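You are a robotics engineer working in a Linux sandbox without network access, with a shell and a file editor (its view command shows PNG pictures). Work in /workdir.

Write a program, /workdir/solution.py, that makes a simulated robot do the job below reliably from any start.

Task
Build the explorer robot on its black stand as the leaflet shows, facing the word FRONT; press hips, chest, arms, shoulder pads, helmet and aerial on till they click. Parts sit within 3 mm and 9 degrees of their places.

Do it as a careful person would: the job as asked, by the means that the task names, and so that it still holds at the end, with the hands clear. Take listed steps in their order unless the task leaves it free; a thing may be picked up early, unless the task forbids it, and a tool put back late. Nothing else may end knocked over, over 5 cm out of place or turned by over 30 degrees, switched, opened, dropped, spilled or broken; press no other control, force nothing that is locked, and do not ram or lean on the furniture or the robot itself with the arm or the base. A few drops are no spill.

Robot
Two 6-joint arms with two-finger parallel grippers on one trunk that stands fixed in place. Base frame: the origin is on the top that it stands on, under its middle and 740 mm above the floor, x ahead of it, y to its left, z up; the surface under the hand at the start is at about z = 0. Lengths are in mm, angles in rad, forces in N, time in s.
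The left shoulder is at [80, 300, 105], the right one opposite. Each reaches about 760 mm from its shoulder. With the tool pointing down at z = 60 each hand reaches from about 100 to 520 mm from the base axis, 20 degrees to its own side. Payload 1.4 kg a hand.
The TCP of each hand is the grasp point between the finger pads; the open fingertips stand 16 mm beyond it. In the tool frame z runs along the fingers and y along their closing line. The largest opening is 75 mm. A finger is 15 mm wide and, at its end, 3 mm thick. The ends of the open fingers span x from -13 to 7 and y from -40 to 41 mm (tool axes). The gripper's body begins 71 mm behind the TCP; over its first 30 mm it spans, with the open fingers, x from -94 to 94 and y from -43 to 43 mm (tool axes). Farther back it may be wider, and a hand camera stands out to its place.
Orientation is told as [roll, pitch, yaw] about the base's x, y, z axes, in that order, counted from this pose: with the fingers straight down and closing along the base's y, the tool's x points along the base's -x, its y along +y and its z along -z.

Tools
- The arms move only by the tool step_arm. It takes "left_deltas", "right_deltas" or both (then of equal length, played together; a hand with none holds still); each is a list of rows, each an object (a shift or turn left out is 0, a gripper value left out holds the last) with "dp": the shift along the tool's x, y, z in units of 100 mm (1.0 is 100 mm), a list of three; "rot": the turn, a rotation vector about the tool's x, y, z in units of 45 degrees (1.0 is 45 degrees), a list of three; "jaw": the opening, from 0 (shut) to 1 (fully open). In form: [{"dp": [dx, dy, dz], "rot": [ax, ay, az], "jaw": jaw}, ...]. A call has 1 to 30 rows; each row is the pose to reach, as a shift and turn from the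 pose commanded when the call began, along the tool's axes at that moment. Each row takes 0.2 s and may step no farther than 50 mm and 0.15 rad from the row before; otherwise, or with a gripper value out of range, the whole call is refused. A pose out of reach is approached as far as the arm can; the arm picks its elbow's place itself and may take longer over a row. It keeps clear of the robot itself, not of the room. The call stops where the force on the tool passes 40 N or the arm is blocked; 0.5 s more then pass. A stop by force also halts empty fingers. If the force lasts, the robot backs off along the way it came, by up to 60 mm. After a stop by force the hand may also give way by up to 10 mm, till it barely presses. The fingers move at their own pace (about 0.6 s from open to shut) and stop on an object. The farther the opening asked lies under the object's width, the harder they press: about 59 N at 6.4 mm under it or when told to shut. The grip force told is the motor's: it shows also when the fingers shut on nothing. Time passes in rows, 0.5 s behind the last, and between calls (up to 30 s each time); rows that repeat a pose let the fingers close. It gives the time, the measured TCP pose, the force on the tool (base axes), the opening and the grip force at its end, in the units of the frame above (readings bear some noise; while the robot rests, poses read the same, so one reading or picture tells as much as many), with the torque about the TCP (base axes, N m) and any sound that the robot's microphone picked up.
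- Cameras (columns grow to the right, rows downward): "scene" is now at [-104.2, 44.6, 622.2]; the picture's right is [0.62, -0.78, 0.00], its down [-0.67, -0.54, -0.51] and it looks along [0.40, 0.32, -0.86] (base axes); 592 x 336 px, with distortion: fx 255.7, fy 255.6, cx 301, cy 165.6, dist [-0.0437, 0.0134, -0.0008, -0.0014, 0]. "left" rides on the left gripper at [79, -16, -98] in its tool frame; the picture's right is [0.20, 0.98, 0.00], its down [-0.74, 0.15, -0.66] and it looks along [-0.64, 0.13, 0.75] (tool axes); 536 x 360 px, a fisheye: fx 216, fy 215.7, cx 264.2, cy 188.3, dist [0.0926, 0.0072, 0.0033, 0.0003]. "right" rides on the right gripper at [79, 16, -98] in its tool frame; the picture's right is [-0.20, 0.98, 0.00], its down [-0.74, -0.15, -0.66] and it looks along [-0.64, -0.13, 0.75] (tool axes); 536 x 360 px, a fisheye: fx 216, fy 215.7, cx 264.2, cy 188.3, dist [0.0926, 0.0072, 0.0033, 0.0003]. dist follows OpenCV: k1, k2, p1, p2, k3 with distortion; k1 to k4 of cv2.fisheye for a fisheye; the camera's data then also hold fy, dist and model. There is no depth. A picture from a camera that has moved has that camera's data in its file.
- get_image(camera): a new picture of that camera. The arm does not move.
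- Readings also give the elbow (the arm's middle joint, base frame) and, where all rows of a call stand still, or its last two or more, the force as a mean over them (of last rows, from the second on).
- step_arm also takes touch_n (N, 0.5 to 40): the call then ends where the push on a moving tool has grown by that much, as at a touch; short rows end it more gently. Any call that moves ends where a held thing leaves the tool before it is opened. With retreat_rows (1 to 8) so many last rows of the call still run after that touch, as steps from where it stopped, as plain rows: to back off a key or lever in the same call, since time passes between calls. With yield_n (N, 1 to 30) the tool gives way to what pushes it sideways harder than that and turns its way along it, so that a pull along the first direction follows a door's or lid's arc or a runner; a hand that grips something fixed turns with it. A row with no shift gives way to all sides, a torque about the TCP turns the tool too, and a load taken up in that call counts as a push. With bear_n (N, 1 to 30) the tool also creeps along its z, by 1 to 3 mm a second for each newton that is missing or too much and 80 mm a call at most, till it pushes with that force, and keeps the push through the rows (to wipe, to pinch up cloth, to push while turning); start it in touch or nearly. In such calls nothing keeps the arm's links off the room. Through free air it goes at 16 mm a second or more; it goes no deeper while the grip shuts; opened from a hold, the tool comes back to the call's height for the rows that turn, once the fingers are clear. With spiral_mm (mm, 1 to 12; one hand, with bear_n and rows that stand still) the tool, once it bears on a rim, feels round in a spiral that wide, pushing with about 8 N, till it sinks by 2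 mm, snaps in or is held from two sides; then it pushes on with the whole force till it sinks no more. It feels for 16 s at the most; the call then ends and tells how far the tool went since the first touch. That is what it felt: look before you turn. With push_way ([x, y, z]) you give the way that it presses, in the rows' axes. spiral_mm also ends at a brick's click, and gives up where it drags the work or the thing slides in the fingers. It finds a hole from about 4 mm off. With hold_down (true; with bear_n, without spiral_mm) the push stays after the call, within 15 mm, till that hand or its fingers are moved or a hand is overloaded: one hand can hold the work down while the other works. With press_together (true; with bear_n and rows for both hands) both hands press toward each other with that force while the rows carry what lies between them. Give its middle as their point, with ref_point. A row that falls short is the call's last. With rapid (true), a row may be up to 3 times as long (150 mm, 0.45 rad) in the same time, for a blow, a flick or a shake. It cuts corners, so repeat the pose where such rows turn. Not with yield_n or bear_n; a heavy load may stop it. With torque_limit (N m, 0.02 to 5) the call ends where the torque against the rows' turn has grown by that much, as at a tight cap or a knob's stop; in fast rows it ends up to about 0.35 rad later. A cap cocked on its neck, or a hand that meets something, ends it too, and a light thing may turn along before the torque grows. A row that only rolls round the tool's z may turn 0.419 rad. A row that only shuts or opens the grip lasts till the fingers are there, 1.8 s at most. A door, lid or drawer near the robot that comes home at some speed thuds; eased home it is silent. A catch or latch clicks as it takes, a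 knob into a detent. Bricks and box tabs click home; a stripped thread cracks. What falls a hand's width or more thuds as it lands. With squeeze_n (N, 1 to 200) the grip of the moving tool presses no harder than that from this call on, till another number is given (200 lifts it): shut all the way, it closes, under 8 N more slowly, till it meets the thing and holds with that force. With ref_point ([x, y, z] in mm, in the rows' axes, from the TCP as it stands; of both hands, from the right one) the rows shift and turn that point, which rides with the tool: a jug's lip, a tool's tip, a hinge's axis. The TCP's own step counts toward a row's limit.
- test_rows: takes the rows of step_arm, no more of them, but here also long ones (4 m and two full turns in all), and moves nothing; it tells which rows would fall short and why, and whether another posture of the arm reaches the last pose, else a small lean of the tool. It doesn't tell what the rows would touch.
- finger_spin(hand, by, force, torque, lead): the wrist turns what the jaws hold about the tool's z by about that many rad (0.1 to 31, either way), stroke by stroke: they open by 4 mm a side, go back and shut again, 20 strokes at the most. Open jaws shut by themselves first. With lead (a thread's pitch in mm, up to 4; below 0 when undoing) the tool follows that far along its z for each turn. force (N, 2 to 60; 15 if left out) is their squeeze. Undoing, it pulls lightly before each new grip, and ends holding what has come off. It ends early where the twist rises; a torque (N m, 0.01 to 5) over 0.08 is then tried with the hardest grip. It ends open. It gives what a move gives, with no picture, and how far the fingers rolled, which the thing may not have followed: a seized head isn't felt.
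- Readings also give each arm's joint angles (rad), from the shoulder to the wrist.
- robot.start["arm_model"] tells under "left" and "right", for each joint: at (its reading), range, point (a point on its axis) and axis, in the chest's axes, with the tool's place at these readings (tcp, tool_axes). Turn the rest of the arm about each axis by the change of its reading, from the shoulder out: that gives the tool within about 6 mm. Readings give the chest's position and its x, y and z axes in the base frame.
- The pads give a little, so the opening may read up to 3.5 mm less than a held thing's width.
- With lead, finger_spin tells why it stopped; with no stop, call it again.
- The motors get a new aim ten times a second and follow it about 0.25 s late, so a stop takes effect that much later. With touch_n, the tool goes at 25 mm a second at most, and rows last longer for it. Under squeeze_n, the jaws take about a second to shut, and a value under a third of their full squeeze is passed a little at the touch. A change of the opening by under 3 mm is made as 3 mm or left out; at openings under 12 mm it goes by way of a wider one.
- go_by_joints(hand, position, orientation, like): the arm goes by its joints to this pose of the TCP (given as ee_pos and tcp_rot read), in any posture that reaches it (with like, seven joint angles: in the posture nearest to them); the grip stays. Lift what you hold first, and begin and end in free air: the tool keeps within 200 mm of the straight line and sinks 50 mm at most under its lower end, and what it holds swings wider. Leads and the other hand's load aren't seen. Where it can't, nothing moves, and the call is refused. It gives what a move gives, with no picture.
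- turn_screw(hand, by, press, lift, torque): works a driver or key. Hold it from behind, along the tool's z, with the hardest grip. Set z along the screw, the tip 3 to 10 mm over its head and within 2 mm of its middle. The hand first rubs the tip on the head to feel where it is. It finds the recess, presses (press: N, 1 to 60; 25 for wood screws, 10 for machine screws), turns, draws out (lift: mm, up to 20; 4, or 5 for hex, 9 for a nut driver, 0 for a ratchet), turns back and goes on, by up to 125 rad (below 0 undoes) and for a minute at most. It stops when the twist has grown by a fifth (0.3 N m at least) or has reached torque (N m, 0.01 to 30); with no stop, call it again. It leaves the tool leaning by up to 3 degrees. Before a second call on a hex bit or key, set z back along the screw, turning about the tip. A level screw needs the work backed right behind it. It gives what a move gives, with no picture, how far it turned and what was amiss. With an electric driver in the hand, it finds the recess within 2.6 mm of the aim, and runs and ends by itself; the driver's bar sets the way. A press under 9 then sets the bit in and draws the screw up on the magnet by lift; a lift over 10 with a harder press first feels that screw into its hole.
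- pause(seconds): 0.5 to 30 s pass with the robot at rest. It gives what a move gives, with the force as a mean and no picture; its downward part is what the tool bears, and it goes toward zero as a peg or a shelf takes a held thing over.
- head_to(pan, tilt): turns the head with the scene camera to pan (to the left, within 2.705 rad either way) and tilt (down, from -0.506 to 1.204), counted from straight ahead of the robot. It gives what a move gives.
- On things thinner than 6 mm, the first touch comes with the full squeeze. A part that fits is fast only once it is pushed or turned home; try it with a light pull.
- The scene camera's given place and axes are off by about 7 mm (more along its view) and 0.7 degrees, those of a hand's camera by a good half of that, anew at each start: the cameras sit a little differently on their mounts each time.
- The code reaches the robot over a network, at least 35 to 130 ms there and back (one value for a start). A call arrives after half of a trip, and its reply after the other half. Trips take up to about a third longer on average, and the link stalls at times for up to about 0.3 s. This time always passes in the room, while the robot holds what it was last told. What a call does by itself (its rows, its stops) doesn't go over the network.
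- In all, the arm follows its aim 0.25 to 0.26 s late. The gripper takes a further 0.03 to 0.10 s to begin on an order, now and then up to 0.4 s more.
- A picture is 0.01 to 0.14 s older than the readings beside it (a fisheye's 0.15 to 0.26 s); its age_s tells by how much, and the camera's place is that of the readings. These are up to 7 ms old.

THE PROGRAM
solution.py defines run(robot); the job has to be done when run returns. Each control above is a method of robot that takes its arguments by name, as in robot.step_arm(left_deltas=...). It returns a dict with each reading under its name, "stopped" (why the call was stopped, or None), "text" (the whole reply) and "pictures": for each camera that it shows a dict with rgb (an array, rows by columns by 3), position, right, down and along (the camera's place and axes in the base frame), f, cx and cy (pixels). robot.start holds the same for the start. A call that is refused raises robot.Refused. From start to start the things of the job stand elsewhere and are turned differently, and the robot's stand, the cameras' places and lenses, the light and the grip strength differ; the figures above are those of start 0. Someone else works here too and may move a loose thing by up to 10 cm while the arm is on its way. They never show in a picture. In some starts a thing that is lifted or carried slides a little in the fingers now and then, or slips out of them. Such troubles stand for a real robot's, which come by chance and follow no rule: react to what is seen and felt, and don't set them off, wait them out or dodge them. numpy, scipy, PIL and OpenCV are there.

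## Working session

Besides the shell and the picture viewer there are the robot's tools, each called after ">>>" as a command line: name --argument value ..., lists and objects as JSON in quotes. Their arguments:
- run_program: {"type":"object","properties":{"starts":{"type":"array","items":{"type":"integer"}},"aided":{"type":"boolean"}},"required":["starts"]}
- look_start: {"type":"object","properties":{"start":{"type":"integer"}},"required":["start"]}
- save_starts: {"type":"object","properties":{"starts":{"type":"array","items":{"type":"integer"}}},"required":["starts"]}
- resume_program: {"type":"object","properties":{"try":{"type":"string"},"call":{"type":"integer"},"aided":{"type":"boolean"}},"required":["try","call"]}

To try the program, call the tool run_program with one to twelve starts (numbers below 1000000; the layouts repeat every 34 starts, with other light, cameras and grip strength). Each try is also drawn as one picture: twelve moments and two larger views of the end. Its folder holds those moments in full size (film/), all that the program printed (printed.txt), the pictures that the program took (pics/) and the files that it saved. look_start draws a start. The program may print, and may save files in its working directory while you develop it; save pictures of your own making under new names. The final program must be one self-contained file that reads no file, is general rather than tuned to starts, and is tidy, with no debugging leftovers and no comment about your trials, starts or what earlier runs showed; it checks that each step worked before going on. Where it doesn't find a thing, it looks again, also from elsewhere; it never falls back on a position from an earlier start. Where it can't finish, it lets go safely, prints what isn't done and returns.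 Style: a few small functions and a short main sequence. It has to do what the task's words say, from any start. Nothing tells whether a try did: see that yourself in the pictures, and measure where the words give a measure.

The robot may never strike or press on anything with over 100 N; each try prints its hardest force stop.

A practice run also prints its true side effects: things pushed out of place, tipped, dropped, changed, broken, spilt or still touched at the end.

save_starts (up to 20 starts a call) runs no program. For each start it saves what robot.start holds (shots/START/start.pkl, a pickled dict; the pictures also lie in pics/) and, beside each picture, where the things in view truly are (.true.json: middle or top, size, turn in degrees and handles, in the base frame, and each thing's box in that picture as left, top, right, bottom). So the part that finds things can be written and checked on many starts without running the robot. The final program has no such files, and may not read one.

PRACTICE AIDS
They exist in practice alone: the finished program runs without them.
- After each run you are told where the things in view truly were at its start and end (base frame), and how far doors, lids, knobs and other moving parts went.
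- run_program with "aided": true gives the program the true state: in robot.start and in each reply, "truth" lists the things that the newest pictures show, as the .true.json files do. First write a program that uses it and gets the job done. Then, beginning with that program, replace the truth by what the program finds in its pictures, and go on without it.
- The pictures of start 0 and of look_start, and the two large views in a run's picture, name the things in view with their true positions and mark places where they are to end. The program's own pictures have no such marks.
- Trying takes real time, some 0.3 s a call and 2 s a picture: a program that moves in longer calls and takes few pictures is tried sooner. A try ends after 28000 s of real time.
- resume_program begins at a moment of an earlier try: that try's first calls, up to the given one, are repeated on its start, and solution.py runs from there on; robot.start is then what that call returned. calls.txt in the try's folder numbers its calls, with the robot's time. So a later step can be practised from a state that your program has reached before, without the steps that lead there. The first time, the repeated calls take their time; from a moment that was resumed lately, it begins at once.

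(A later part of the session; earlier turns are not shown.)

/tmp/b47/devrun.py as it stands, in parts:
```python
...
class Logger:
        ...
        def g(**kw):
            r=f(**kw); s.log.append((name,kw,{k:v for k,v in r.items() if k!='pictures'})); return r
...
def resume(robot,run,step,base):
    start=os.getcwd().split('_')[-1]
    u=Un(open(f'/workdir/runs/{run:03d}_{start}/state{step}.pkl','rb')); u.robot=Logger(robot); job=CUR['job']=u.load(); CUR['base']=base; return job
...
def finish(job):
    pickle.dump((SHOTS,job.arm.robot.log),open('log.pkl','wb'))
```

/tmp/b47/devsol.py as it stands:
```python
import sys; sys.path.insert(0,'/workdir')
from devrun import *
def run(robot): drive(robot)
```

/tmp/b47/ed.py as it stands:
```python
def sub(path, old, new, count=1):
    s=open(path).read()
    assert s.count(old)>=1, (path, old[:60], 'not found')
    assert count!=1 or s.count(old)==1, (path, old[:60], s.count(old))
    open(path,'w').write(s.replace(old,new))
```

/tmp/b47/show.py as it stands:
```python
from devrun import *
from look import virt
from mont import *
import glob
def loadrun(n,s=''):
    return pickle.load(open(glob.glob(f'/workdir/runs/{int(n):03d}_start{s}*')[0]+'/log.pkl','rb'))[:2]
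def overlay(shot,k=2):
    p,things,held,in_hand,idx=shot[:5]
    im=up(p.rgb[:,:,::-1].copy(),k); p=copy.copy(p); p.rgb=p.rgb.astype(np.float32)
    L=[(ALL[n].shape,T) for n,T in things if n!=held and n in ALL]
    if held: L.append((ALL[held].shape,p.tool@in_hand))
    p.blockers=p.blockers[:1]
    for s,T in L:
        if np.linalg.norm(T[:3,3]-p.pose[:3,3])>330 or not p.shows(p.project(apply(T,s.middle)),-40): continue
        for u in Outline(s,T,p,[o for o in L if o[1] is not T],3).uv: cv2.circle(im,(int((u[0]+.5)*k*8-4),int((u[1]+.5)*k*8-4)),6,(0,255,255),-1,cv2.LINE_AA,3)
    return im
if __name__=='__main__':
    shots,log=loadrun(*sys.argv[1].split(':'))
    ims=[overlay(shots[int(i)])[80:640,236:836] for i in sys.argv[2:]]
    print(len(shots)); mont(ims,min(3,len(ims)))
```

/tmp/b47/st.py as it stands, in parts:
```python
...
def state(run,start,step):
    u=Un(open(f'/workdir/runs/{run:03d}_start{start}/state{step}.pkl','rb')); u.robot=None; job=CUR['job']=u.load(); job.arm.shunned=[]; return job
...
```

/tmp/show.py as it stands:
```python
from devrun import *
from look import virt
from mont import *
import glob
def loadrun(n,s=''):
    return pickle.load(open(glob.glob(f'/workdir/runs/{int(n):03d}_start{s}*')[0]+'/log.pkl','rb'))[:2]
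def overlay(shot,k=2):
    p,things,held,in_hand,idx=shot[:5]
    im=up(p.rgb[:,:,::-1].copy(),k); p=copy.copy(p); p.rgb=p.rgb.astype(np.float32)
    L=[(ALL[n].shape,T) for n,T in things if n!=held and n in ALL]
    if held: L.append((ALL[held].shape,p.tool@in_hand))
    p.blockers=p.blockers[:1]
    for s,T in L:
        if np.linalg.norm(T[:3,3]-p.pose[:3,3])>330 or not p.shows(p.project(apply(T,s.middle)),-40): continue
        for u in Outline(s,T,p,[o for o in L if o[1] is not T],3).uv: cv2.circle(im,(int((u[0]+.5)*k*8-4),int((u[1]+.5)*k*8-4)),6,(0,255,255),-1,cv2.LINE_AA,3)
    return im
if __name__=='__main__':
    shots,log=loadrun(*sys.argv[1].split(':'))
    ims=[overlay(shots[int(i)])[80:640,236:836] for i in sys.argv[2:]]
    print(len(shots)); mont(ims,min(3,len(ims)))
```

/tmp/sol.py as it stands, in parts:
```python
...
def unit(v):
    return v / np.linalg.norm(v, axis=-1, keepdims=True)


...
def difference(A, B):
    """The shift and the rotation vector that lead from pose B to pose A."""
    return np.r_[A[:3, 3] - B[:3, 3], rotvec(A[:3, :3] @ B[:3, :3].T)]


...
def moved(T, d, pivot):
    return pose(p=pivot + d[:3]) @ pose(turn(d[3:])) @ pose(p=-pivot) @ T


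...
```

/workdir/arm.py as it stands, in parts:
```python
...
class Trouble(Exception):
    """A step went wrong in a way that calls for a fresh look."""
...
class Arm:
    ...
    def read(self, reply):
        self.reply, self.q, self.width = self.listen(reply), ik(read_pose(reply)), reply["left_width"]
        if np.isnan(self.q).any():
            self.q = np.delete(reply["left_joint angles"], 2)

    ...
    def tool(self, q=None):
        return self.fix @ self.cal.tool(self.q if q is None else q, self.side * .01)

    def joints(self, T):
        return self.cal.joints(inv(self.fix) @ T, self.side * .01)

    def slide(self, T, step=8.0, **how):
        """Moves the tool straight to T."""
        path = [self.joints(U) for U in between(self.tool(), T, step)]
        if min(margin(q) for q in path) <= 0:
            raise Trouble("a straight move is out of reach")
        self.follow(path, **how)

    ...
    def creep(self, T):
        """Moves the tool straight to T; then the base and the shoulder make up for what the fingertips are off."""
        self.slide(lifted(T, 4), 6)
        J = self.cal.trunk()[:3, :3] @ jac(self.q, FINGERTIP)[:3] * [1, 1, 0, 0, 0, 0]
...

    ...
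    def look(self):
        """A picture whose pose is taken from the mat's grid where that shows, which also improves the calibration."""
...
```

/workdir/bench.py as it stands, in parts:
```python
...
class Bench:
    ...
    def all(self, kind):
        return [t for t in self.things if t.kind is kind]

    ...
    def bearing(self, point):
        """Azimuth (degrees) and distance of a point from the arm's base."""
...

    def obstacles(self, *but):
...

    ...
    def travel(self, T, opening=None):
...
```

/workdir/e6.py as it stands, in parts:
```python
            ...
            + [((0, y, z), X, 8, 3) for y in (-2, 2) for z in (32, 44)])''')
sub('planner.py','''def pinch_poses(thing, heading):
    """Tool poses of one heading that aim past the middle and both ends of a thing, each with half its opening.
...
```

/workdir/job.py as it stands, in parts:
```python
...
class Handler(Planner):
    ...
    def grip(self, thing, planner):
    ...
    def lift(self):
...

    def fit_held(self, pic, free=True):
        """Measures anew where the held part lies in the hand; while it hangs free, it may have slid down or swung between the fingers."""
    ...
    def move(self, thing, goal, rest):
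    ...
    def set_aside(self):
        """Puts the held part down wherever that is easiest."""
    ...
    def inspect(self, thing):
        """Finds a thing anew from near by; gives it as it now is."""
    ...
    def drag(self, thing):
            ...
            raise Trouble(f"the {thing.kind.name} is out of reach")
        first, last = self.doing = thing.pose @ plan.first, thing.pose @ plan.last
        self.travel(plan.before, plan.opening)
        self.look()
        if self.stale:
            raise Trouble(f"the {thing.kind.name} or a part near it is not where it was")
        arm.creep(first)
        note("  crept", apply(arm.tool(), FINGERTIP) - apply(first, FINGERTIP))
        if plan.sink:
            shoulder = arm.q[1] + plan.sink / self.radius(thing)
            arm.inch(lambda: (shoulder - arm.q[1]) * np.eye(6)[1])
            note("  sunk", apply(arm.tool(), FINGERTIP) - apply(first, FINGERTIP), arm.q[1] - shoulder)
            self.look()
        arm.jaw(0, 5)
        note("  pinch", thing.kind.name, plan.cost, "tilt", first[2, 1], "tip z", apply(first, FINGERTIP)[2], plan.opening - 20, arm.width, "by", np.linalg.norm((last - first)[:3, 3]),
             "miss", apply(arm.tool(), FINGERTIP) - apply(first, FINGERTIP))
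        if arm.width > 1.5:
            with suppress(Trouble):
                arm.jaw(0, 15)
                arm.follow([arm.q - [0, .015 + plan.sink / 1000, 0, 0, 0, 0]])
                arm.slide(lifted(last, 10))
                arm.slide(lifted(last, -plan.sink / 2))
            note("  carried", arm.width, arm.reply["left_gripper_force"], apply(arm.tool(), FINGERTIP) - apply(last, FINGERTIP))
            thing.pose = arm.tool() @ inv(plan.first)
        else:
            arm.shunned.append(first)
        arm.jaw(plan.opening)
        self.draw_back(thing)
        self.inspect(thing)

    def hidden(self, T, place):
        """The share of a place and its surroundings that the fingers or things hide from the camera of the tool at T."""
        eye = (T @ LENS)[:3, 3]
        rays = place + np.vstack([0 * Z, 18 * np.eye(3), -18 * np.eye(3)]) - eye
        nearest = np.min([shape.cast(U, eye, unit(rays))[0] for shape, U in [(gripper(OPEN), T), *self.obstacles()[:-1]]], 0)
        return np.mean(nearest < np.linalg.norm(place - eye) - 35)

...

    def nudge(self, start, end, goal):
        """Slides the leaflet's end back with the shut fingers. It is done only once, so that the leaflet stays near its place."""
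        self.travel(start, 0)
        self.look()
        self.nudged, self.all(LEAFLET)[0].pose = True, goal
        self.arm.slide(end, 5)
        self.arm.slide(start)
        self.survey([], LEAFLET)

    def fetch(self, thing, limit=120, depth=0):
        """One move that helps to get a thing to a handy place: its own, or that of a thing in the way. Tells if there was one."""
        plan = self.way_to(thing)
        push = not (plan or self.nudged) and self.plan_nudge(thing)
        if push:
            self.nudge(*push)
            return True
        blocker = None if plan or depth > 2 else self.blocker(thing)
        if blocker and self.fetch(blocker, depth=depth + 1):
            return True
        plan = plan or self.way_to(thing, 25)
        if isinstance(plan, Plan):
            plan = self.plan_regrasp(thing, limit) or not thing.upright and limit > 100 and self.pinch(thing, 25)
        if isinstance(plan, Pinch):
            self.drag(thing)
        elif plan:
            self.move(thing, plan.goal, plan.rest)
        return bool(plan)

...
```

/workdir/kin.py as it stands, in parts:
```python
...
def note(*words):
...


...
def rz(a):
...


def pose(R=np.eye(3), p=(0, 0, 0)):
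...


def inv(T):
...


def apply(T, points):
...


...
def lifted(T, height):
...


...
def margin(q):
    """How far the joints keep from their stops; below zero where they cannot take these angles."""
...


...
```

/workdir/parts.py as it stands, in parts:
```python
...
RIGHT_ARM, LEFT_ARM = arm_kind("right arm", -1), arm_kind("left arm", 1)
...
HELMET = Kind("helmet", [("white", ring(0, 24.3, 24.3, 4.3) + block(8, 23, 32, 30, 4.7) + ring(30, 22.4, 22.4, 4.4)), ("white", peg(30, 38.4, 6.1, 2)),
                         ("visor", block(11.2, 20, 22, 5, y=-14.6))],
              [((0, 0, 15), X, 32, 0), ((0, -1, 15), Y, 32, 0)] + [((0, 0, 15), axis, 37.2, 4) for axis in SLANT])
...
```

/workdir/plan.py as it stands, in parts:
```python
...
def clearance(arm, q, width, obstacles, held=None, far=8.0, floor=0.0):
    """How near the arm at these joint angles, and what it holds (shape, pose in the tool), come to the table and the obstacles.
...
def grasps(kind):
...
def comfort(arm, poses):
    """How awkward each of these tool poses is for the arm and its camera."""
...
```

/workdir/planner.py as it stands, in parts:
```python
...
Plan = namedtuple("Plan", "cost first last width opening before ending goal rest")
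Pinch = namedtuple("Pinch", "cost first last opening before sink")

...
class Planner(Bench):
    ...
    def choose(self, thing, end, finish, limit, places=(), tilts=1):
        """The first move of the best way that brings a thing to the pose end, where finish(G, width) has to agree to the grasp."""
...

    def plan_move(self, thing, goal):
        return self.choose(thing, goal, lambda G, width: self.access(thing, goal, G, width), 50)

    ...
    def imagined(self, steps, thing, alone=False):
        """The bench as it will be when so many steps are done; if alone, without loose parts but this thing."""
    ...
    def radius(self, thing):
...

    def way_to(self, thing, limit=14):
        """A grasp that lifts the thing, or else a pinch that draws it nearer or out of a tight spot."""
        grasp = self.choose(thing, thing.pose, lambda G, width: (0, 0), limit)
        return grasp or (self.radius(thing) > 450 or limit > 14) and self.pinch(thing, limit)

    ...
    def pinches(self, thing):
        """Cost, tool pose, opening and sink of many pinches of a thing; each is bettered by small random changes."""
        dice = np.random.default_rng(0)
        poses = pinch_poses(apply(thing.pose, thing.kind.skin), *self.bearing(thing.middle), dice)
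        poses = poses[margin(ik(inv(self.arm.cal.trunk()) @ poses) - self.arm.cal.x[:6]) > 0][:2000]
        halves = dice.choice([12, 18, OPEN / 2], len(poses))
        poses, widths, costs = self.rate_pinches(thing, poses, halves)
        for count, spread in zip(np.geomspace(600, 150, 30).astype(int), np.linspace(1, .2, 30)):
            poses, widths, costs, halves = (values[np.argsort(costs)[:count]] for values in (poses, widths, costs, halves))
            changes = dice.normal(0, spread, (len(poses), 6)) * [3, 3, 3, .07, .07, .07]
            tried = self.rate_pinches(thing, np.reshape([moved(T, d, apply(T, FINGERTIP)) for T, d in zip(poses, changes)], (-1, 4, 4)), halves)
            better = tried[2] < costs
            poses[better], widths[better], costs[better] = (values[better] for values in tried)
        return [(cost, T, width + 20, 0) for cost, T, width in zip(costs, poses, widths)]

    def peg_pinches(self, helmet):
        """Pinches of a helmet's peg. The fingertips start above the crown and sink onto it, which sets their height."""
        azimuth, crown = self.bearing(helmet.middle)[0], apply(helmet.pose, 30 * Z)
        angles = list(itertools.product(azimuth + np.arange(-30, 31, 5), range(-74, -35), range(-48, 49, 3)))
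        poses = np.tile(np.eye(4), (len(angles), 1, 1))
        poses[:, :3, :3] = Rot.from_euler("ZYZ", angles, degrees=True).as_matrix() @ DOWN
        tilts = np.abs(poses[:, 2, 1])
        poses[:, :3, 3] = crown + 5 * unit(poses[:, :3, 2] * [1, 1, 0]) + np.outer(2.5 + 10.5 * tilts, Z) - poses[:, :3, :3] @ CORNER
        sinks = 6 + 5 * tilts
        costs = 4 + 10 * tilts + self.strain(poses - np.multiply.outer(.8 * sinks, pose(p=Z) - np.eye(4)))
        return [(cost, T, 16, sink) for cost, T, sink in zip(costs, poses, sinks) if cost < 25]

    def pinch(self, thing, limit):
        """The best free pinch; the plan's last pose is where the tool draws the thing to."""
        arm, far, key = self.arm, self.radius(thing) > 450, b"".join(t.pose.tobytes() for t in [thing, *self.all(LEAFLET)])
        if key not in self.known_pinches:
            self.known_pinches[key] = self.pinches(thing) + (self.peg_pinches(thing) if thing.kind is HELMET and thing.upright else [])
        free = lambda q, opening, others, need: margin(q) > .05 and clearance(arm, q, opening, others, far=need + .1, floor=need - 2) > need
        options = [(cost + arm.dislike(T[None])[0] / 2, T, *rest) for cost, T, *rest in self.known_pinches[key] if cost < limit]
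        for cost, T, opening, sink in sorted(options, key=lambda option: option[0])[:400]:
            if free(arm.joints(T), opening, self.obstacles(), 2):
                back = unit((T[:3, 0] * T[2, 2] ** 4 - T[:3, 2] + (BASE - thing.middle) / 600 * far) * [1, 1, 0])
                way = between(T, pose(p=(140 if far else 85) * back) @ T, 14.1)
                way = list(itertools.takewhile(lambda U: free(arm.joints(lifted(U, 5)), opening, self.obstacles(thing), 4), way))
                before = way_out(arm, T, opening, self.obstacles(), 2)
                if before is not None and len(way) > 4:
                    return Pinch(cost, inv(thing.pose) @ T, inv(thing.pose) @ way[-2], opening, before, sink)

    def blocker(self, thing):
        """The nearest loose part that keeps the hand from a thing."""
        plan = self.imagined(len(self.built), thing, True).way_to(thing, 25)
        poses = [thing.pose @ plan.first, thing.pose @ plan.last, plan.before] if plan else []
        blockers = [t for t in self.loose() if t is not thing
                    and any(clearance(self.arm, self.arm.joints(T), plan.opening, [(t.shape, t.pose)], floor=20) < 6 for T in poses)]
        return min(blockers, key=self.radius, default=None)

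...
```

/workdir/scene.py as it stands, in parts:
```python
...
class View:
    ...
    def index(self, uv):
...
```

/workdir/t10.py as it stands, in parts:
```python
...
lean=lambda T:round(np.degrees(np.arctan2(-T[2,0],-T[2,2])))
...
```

```bash
cd /workdir && tar czf /tmp/bk_064.tgz kin.py cam.py calib.py shapes.py fit.py parts.py scene.py arm.py plan.py bench.py planner.py job.py devrun.py && python3 - <<'E'
from ed import sub
sub('planner.py','''    def blocker(self, thing):''','''    def stroke(self, thing, rake, T, back, G, width):
        """How far a rake that is held thus and laid behind a thing at T can draw it back: cost and shift."""
        arm, hand = self.arm, T @ G
        free = lambda U, load, floor, *but: (margin(q := arm.joints(U)) > .05
                                             and clearance(arm, q, width, self.obstacles(*but), load, 4.1, floor) > 4)
        loads = (rake.shape, inv(G)), (thing.shape, inv(hand) @ pose(p=-8 * back) @ thing.pose)
        if all(free(lifted(hand, height), loads[0], 0, rake) for height in (0, 20, 35)):
            drawn = lambda shift: all(free(pose(p=shift) @ hand, load, floor, rake, thing) for load, floor in zip(loads, (0, 9)))
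            shifts = list(itertools.takewhile(drawn, np.outer(range(20, 221, 20), back)))
            if len(shifts) > 4:
                return (11 - len(shifts)) / 2, shifts[-2]

    def plan_rake(self, thing, rake):
        """A grasp of an arm of the figure with which, tilted outward, its forearm gets behind a far thing; or a move towards such a grasp."""
        azimuth, hook = self.bearing(thing.middle)[0], np.mean(rake.shape.solids[3][1], 0) + 8 * Y
        plain, tasks = np.array([g.G for g in grasps(rake.kind)]), []
        for slant, roll, tilt, side in itertools.product((0, -12, 12), range(-24, 25, 12), (45, 55, 65, 75), (0, np.pi)):
            R = Rot.from_euler("ZXY", (azimuth + slant, roll, -tilt), degrees=True).as_matrix() @ rz(side)
            back = rz(np.radians(azimuth + slant)) @ -X
            T = pose(R, thing.middle - 40 * back - R @ hook)
            T = lifted(T, 6 - apply(T, rake.shape.points)[:, 2].min())
            if apply(T, hook)[2] < 28:
                tasks.append((comfort(self.arm, T @ plain).min(), len(tasks), T, partial(self.stroke, thing, rake, T, back)))
        for places in ((), self.places(rake)):
            plans = [self.choose(rake, T, stroke, 2 * cost + 25 if places else cost + 15, places) for cost, _, T, stroke in sorted(tasks)[:12] if cost < np.inf]
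            if any(plans):
                return min(filter(None, plans), key=lambda plan: plan.cost)

    def blocker(self, thing):''')
E
cat > t124.py <<'E'
from st import *
from t10 import Dry
for s in sys.argv[1:]:
    job=state(*map(int,s.split(':')),0); h=job.all(HELMET)[0]; rake=job.all(LEFT_ARM)[0]
    for step in (6,9,10):
        j=job.imagined(step,h); t0=time.time(); p=j.plan_rake(h,rake)
        print(s,step,'r %d'%job.radius(h),p and ('cost %.1f'%p.cost,'lean',lean(rake.pose@p.first),lean(p.goal@p.last),'goal up',p.goal[2,:3].round(2),'draw',np.linalg.norm(p.ending).round()),'t %.0f'%(time.time()-t0),flush=True)
E
(timeout 500 python3 t124.py 51:0 40:5 52:12 56:22 56:23 > /tmp/a.txt 2>&1 &) ; timeout 500 python3 t124.py 52:9 57:25 57:28 57:32 53:18; sleep 5; cat /tmp/a.txt
```

```text
52:9 6 r 743 None t 3
52:9 9 r 743 ('cost 13.0', 'lean', -4, 71, 'goal up', array([-0.88,  0.41,  0.24]), 'draw', np.float64(200.0)) t 2
52:9 10 r 743 ('cost 13.0', 'lean', -4, 71, 'goal up', array([-0.88,  0.41,  0.24]), 'draw', np.float64(200.0)) t 2
57:25 6 r 693 ('cost 5.5', 'lean', 12, 57, 'goal up', array([0.71, 0.  , 0.71]), 'draw', np.float64(140.0)) t 2
57:25 9 r 693 ('cost 4.0', 'lean', 12, 57, 'goal up', array([0.71, 0.  , 0.71]), 'draw', np.float64(200.0)) t 1
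57:25 10 r 693 ('cost 4.0', 'lean', 12, 57, 'goal up', array([0.71, 0.  , 0.71]), 'draw', np.float64(200.0)) t 1
57:28 6 r 712 None t 4
57:28 9 r 712 ('cost 9.0', 'lean', -4, 61, 'goal up', array([-0.91, -0.  ,  0.42]), 'draw', np.float64(200.0)) t 2
57:28 10 r 712 ('cost 9.0', 'lean', -4, 61, 'goal up', array([-0.91, -0.  ,  0.42]), 'draw', np.float64(200.0)) t 2
57:32 6 r 691 None t 4
57:32 9 r 691 None t 4
57:32 10 r 691 ('cost 5.1', 'lean', 12, 57, 'goal up', array([0.71, 0.  , 0.71]), 'draw', np.float64(200.0)) t 3
53:18 6 r 677 ('cost 5.4', 'lean', 8, 53, 'goal up', array([0.71, 0.  , 0.71]), 'draw', np.float64(120.0)) t 2
53:18 9 r 677 ('cost 3.3', 'lean', 12, 57, 'goal up', array([-0.71, -0.  ,  0.71]), 'draw', np.float64(200.0)) t 1
53:18 10 r 677 ('cost 3.3', 'lean', 12, 57, 'goal up', array([-0.71, -0.  ,  0.71]), 'draw', np.float64(200.0)) t 1
51:0 6 r 724 ('cost 10.4', 'lean', 20, 65, 'goal up', array([0.71, 0.  , 0.71]), 'draw', np.float64(100.0)) t 1
51:0 9 r 724 ('cost 7.9', 'lean', 20, 65, 'goal up', array([ 0.71, -0.  ,  0.71]), 'draw', np.float64(200.0)) t 4
51:0 10 r 724 ('cost 7.9', 'lean', 20, 65, 'goal up', array([ 0.71, -0.  ,  0.71]), 'draw', np.float64(200.0)) t 3
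40:5 6 r 689 None t 6
40:5 9 r 689 ('cost 4.5', 'lean', 16, 61, 'goal up', array([-0.71, -0.  ,  0.71]), 'draw', np.float64(200.0)) t 2
40:5 10 r 689 ('cost 4.4', 'lean', 12, 57, 'goal up', array([0.71, 0.  , 0.71]), 'draw', np.float64(200.0)) t 2
52:12 6 r 697 ('cost 4.7', 'lean', 12, 57, 'goal up', array([ 0.71, -0.  ,  0.71]), 'draw', np.float64(200.0)) t 1
52:12 9 r 697 ('cost 4.7', 'lean', 12, 57, 'goal up', array([ 0.71, -0.  ,  0.71]), 'draw', np.float64(200.0)) t 1
52:12 10 r 697 ('cost 4.5', 'lean', 12, 57, 'goal up', array([ 0.71, -0.  ,  0.71]), 'draw', np.float64(180.0)) t 1
56:22 6 r 714 ('cost 7.4', 'lean', 20, 65, 'goal up', array([0.71, 0.  , 0.71]), 'draw', np.float64(200.0)) t 2
56:22 9 r 714 ('cost 7.4', 'lean', 20, 65, 'goal up', array([0.71, 0.  , 0.71]), 'draw', np.float64(200.0)) t 2
56:22 10 r 714 ('cost 8.9', 'lean', 20, 65, 'goal up', array([0.71, 0.  , 0.71]), 'draw', np.float64(140.0)) t 1
56:23 6 r 687 None t 4
56:23 9 r 687 None t 6
```

```bash
cd /workdir && cat /tmp/a.txt | tail -2; python3 - <<'E'
from ed import sub
sub('planner.py','if len(shifts) > 4:','if len(shifts) > 6:')
sub('job.py','''    def hidden(self, T, place):''','''    def rake(self, thing, rake):
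        """Draws a thing in from the edge of the hand's reach with a loose arm of the figure. Tells if anything was moved."""
        arm = self.arm
        if not self.plan_rake(thing, rake):
            return False
        thing = self.inspect(thing)
        plan = self.plan_rake(thing, rake)
        if plan and plan.goal[2, 2] > .97:
            self.move(rake, plan.goal, plan.rest)
        elif plan:
            plan = self.grip(rake, lambda: plan)
            self.lift()
            self.travel(lifted(plan.goal, 35) @ plan.last)
            self.fit_held(self.look())
            if self.stale:
                raise Trouble(f"the {thing.kind.name} or a part near it is not where it was")
            arm.creep(plan.goal @ plan.last)
            note("  laid", plan.cost, difference(arm.tool() @ self.in_hand, plan.goal) * [1, 1, 1, 57, 57, 57], plan.ending)
            self.look()
            arm.slide(pose(p=plan.ending) @ plan.goal @ plan.last, 6)
            note("  drawn", difference(arm.tool() @ self.in_hand, plan.goal) * [1, 1, 1, 57, 57, 57])
            self.look()
            thing.pose = pose(p=plan.ending - 10 * unit(plan.ending)) @ thing.pose
            for height in (3, 45):
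                arm.slide(pose(p=plan.ending - 15 * unit(plan.ending) + height * Z) @ plan.goal @ plan.last)
            self.fit_held(self.look())
            self.set_aside()
            self.inspect(thing)
        return bool(plan)

    def hidden(self, T, place):''')
sub('job.py','''        plan = self.way_to(thing)
        push =''','''        for rake in self.all(LEFT_ARM) if thing.kind is HELMET and self.radius(thing) > 665 and len(self.built) <= 10 else ():
            raked = self.rake(thing, rake)
            if raked or len(self.built) < 10:
                return raked
        plan = self.way_to(thing)
        push =''')
sub('job.py','''        plan = plan or self.way_to(thing, 25)
''','''        plan = plan or self.way_to(thing, 25) or self.plan_lift(thing, 45)
''')
sub('planner.py','''        grasp = self.choose(thing, thing.pose, lambda G, width: (0, 0), limit)
        return grasp or (self''','''        return self.plan_lift(thing, limit) or (self''')
sub('planner.py','''    def plan_move(self, thing, goal):''','''    def plan_lift(self, thing, limit):
        return self.choose(thing, thing.pose, lambda G, width: (0, 0), limit)

    def plan_move(self, thing, goal):''')
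sub('t10.py','''    def nudge(s''','''    def rake(s,thing,rake):
        p=s.plan_rake(thing,rake)
        if p and p.goal[2,2]>.97: s.move(rake,p.goal,p.rest)
        elif p: print('  ',len(s.built),'rake r %.0f cost %.1f by %.0f'%(s.radius(thing),p.cost,np.linalg.norm(p.ending))); thing.pose=pose(p=p.ending-10*unit(p.ending))@thing.pose
        return bool(p)
    def nudge(s''')
E
./sm.sh 52 | grep -A6 "== 9"; ./sm.sh 51 | grep -A6 "== 0"; sed -n 108,216p scene.py
```

```text
56:23 9 r 687 None t 6
56:23 10 r 687 ('cost 4.2', 'lean', 12, 57, 'goal up', array([ 0.71, -0.  ,  0.71]), 'draw', np.float64(200.0)) t 3
== 9
0:26 
    step 1: the boot or a part near it is not where it was
1:75 2:93 3:111 4:129 5:146 6:163 
    Traceback (most recent call last):

    ValueError: zero-size array to reduction operation minimum which has no identity
== 0
0:26 1:45 2:63 3:81 4:99 5:116 6:133 7:261 8:278 9:302 
    step 10: the figure is not where it was x8

    step 10: the right arm or a part near it is not where it was

    step 10: the right arm cannot be brought to its place
class Scene:
    """Finds things in a set of posed pictures, one after the other, at the spots where no picture shows the table."""
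    CELL = 3.0

    def __init__(self, pics, known):
        self.known = list(known)
        self.views = [View(pic, known) for pic in pics]
        x, y = np.meshgrid(np.arange(0, 860, self.CELL), np.arange(-210, 960, self.CELL))
        self.cells = np.dstack([x, y, np.full_like(x, 6)])

    def add(self, thing):
        self.known.append((thing.shape, thing.pose))
        for view in self.views:
            view.cover(thing.shape, thing.pose)
        return thing

    def unexplained(self):
        """For each cell, how sure the pictures are that something unknown stands there."""
        sights = [(view, *view.sees(self.cells)) for view in self.views]
        filled = np.min([np.where(shown, 1 - view.explained[at], 1) for view, shown, at in sights], 0)
        return filled * (sum(shown for _, shown, _ in sights) > (len(sights) > 3))

    def off_table(self):
        """The cells in and near the wide unexplained patches that run out of the map."""
        wide = cv2.morphologyEx(np.uint8(self.unexplained() > .55), cv2.MORPH_OPEN, np.ones((7, 7), np.uint8))
        patch = cv2.connectedComponents(wide)[1]
        outer = np.setdiff1d(np.r_[patch[0], patch[-1], patch[:, -1]], [0])
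        return cv2.dilate(np.uint8(np.isin(patch, outer)), np.ones((9, 9), np.uint8)) > 0

    def spots(self, size, count):
        """The middles of unexplained patches of about this size, the clearest first."""
        known, untried = None, (np.linalg.norm(self.cells[..., :2] - BASE[:2], axis=-1) < 790) & ~self.off_table()
        for _ in range(count):
            if known != len(self.known):
                known, filled = len(self.known), self.unexplained()
                clear = cv2.GaussianBlur(filled, (0, 0), size / 5 / self.CELL) - 1.5 * cv2.GaussianBlur(filled, (0, 0), (size + 25) / self.CELL)
            if (clear * untried).max() < .15:
                return
            place = self.cells.reshape(-1, 3)[(clear * untried).argmax()]
            yield place
            if known == len(self.known):
                untried &= np.linalg.norm(self.cells - place, axis=-1) > 25

    def views_of(self, place):
        around = place + np.array([[0, 0, 0], [12, 0, 10], [-12, 0, 10], [0, 12, 10], [0, -12, 10]])
        worth = [view.sees(around)[0].mean() ** 2 / np.linalg.norm(view.pic.pose[:3, 3] - place) for view in self.views]
        return [self.views[k] for k in np.argsort(worth)[:-7:-1] if worth[k] > 0]

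    def confirms(self, thing, things):
        """Whether the thing still stands about where it did; its pose is measured anew."""
        twin, views = Thing(thing.kind, thing.pose), self.views_of(thing.middle)
        others = [(t.shape, t.pose) for t in things if t is not thing]
        quality = settle(twin, views, others, 5)[1] if views else 1
        if DEBUG: print('    confirm', thing.kind.name, round(quality, 3))
        if quality > .07:
            thing.pose = twin.pose
        return quality > .07

    def find(self, kinds, size=22, tries=60, fallen=False):
        """Looks for one thing for each kind in the list; gives those that it finds. A poor match counts only for want of a better."""
        missing, found, doubtful = list(kinds), [], []
        for place in self.spots(size, tries if kinds else 0):
            views = self.views_of(place)
            tints = np.vstack([view.pic.tints[view.sees(place + [[0, 0, 0], [0, 0, 8]])[1]] for view in views])[:, None]
            likely = [kind for kind in dict.fromkeys(missing) if likeness(tints, kind.paints).max(1).mean() > .2]
            thing, quality = match(likely, place, views, self.known, size, fallen)
            if DEBUG: print('   ', place[:2], len(views), len(likely), thing and thing.kind.name, round(quality, 3))
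            if quality > (.17 if fallen else .09):
                missing.remove(thing.kind)
                found.append(self.add(thing))
            elif quality > .05:
                doubtful.append((quality * min(len(views), 4), thing, views))
            if not missing:
                return found
        for _, thing, views in sorted(doubtful, key=lambda option: -option[0]):
            if thing.kind in missing and len(views) > min(2, len(self.views) - 1) and settle(thing, views, self.known, 4)[1] > .065:
                missing.remove(thing.kind)
                found.append(self.add(thing))
        return found

    def find_among(self, kind, poses):
        """Looks for a thing that can only have about one of these poses; a flag may face any way."""
        poses = [T @ pose(rz(yaw)) for T in poses for yaw in np.radians(range(0, 360, 15) if kind is FLAG else [0])]
        views = self.views_of(np.mean([apply(T, kind.shape.middle) for T in poses], 0))
        thing = Thing(kind, max(poses, key=lambda T: slid(kind.shape, T, views, 2, 1, 600)[0]) if views else None)
        quality = settle(thing, views, self.known, 1)[1] if views else 0
        if DEBUG: print('   ', kind.name, round(quality, 3))
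        return [self.add(thing)] if quality > .06 else []

    def find_leaflet(self, stand):
        """The leaflet stands behind the stand: its foot is the straight edge of a wide unexplained patch."""
        filled = self.unexplained().astype(np.float32)
        inside = [(x, -84, 0) for x in range(-200, 201, 20)]
        outside = [(x, -108, 0) for x in range(-220, 221, 20)] + [(x, y, 0) for x in (-228, 228) for y in (-92, -86)] * 2
        shifts = np.array([(x, y, 0) for x in range(-200, 201, 6) for y in range(140, 380, 5)])
        best = []
        for turn_by in np.radians(range(-24, 25, 2)):
            at = lambda points: apply(stand.pose, shifts[:, None] + np.array(points) @ rz(turn_by).T)[..., :2]
            level = lambda points: sample(filled, (at(points) - self.cells[0, 0, :2]) / self.CELL).mean(1)
            score = level(inside) - level(outside)
            best.append((score.max(), turn_by, tuple(shifts[score.argmax()])))
        score, turn_by, shift = max(best)
        pics, T = [view.pic for view in self.views], stand.pose @ pose(rz(turn_by), shift)
        for span in (24, 8):
            T = search(LEAFLET.shape, T, pics, LEVEL @ np.kron(np.eye(2), T[:3, :3].T), (span, span / 2, span / 600), [(stand.shape, stand.pose)])
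        T, share, _ = refine(LEAFLET.shape, T, pics, STANDING, [(stand.shape, stand.pose)])
        if DEBUG: print('leaflet', score, share)
        return [self.add(Thing(LEAFLET, T))] if score > .5 else []
DEBUG = False
```

```bash
cd /workdir && cat > solution.py <<'E'
import sys; sys.path.insert(0,'/workdir')
from devrun import *
def run(robot):
    job=resume(robot,60,6,144); job.arm.balked=False
    try:
        for k in range(2):
            print(job.fetch(job.all(HELMET)[0]), job.bearing(job.all(HELMET)[0].middle))
    except Exception: traceback.print_exc(file=sys.stdout)
    finish(job)
E
```

```text
(no output)
```

>>> resume_program --try "060_start56" --call 144 --aided true

```text
start 56: the program ran to its end; ended at 410 s after 46 calls; force stops 0; side effects: none; picture: runs/065_start56/film.png
truly, at the start (base frame, mm): purple boot middle [383.0, 368.0, 8.0], turned -119.0 degrees; white shin middle [500.0, 356.0, 22.0], turned -121.0 degrees; grey thigh middle [609.0, 298.0, 18.0], turned -174.0 degrees; purple boot middle [307.0, 354.0, 8.0], turned -117.0 degrees; white shin middle [321.0, 165.0, 22.0], turned -125.0 degrees; grey thigh middle [368.0, 112.0, 18.0], turned -107.0 degrees; black waist middle [588.0, 425.0, 8.0], turned -172.0 degrees; blue air tank middle [288.0, 124.0, 23.0], turned -165.0 degrees; blue air tank middle [260.0, 70.0, 23.0], turned -172.0 degrees; grey backpack middle [247.0, 146.0, 11.0], turned -132.0 degrees; flag middle [236.0, -78.0, 47.0], turned -135.0 degrees; yellow lantern middle [202.0, -21.0, 33.0], turned -135.0 degrees; white hip block middle [548.0, 498.0, 25.0], turned -104.0 degrees; purple chest middle [713.0, 266.0, 29.0], turned -119.0 degrees; white arm middle [452.0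, 544.0, 38.0], turned -110.0 degrees; white arm middle [98.0, 116.0, 38.0], turned -140.0 degrees
truly, at the end (base frame, mm): purple boot middle [441.0, 268.0, 24.0], turned -136.0 degrees; white shin middle [445.0, 263.0, 54.0], turned -135.0 degrees; grey thigh middle [417.0, 233.0, 94.0], turned 135.0 degrees; purple boot middle [411.0, 238.0, 24.0], turned -135.0 degrees; white shin middle [415.0, 234.0, 54.0], turned -135.0 degrees; grey thigh middle [446.0, 263.0, 94.0], turned -134.0 degrees; black waist middle [588.0, 425.0, 8.0], turned -172.0 degrees; blue air tank middle [288.0, 124.0, 23.0], turned -165.0 degrees; blue air tank middle [260.0, 70.0, 23.0], turned -172.0 degrees; grey backpack middle [247.0, 146.0, 11.0], turned -132.0 degrees; flag middle [236.0, -78.0, 47.0], turned -135.0 degrees; yellow lantern middle [202.0, -21.0, 33.0], turned -135.0 degrees; white hip block middle [548.0, 498.0, 25.0], turned -104.0 degrees; purple chest middle [713.0, 266.0, 29.0], turned -119.0 degrees; white arm middle [452.0, 544.0, 38.0], turned -110.0 degrees; white arm middle [334.0, 356.0, 38.0], turned 19.0 degrees
found 23 missing [] [('helmet', 771.0, 375.0, [-0.0, -0.0, 1.0])]
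  plan 7.3503203 w 18 lean 16.0
  seen left arm 0.25 [-0.44 -0.52 -0.   -0.    0.   -0.36]
   short [ 0.03  0.47 -0.55]
  gripped -0.5 share 0.35 in hand [ 0.27 -0.5   0.41 -0.1   0.09 -0.13]
  H 0.22 211.2
  laid 7.3503203 [-2.04  0.31 -0.27 -0.24  0.64  0.15] [-114.49  -35.93    0.  ]
  drawn [-116.4   -34.65   -5.41   -0.16    0.84    0.39]
  H 0.33 211.2
found 23 missing [] [('helmet', 666.0, 338.0, [0.0, 0.0, 1.0])]
True (np.float64(2.7976563156760776), np.float64(604.9166307821581))
  plan 0.9262636 w 32 lean 36.0
  seen helmet 0.17 [ 0.25  0.09  0.    0.   -0.    0.57]
   short [0.47 2.86 0.93]
   short [-1.18  1.21 -0.08]
  gripped -0.8 share 0.29 in hand [ 1.84 -0.41 -0.95  0.2   0.73 -0.88]
  H 0.26 137.6
  other rest 0.16 0.16 [-0. -0.  1.]
  seen helmet 0.16 [ 1.67 -2.05 -0.   -0.   -0.   -1.4 ]
True (np.float64(42.53085172417612), np.float64(345.0267248728193))
```

```bash
cd /workdir && ls runs/065_start56/pics | head -30; python3 show.py 65:56 4 5 6 7
```

```text
173_left.json
173_left.png
175_left.json
175_left.png
177_left.json
177_left.png
181_left.json
181_left.png
184_left.json
184_left.png
190_left.json
190_left.png
194_left.json
194_left.png
197_left.json
197_left.png
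200_left.json
200_left.png
207_left.json
207_left.png
209_left.json
209_left.png
211_left.json
211_left.png
215_left.json
215_left.png
220_left.json
220_left.png
224_left.json
224_left.png
14
```

View /workdir/v/a.png

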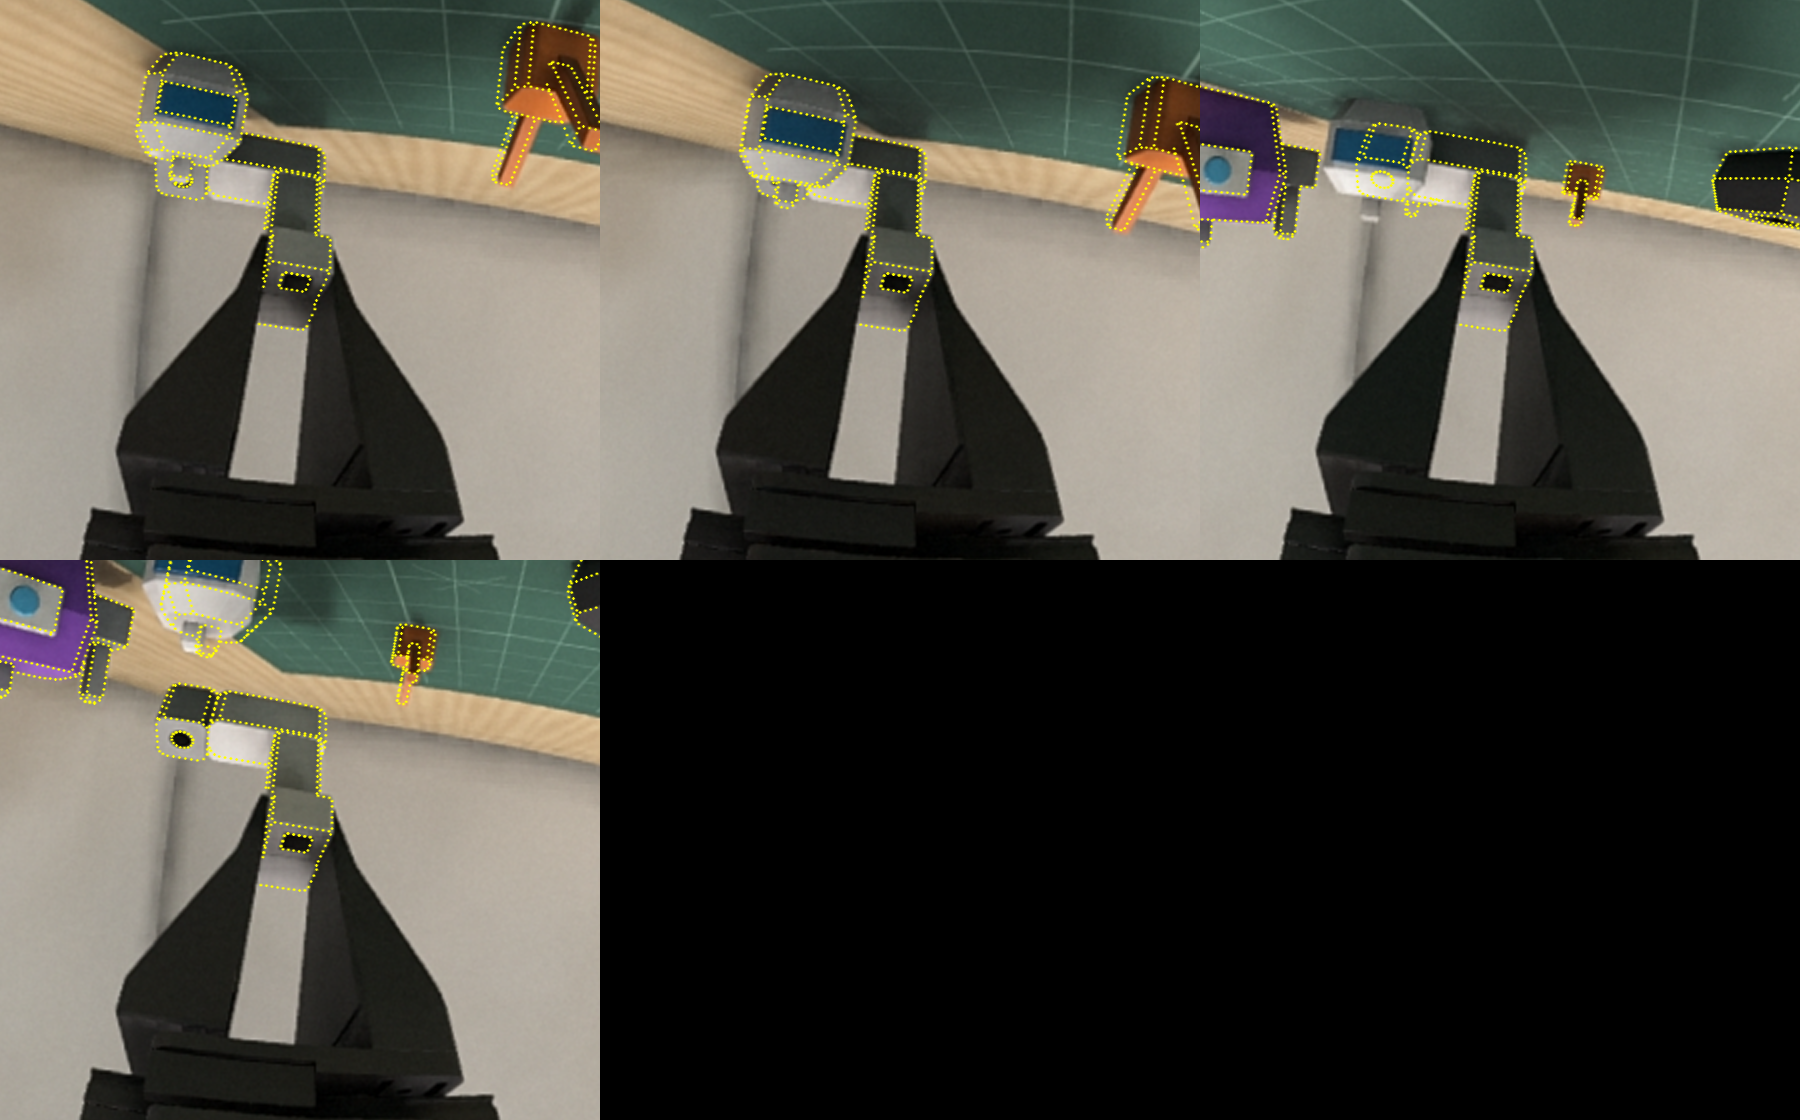

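```bash
cd /workdir && python3 - <<'E'
from ed import sub
import re
t=open('planner.py').read()
a=t.index('    def peg_pinches(self, helmet):'); b=t.index('    def pinch(self, thing, limit):')
open('planner.py','w').write(t[:a]+t[b:])
sub('planner.py','"cost first last opening before sink"','"cost first last opening before"')
sub('planner.py','''"""Cost, tool pose, opening and sink of many''','''"""Cost, tool pose and opening of many''')
sub('planner.py','''        return [(cost, T, width + 20, 0) for cost, T, width in zip(costs, poses, widths)]''','''        return list(zip(costs, poses, widths + 20))''')
sub('planner.py',''' + (self.peg_pinches(thing) if thing.kind is HELMET and thing.upright else [])''','')
sub('planner.py','''T, *rest) for cost, T, *rest in''','''T, opening) for cost, T, opening in''')
sub('planner.py','''for cost, T, opening, sink in sorted(options, key=lambda option: option[0])[:400]:''','''for cost, T, opening in sorted(options, key=lambda option: option[0]):''')
sub('planner.py','opening, before, sink)','opening, before)')
t=open('job.py').read()
a=t.index('        if plan.sink:'); b=t.index('        arm.jaw(0, 5)')
open('job.py','w').write(t[:a]+t[b:])
sub('job.py','.015 + plan.sink / 1000','.015')
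sub('job.py','lifted(last, -plan.sink / 2)','last')
sub('job.py','''plan.ending)
            self.look()
''','''plan.ending)
''')
sub('job.py','''57, 57, 57])
            self.look()
            thing.pose = pose(p=plan.ending''','''57, 57, 57])
            thing.pose = pose(p=plan.ending''')
E
cp devsol.py solution.py
```

```text
(no output)
```

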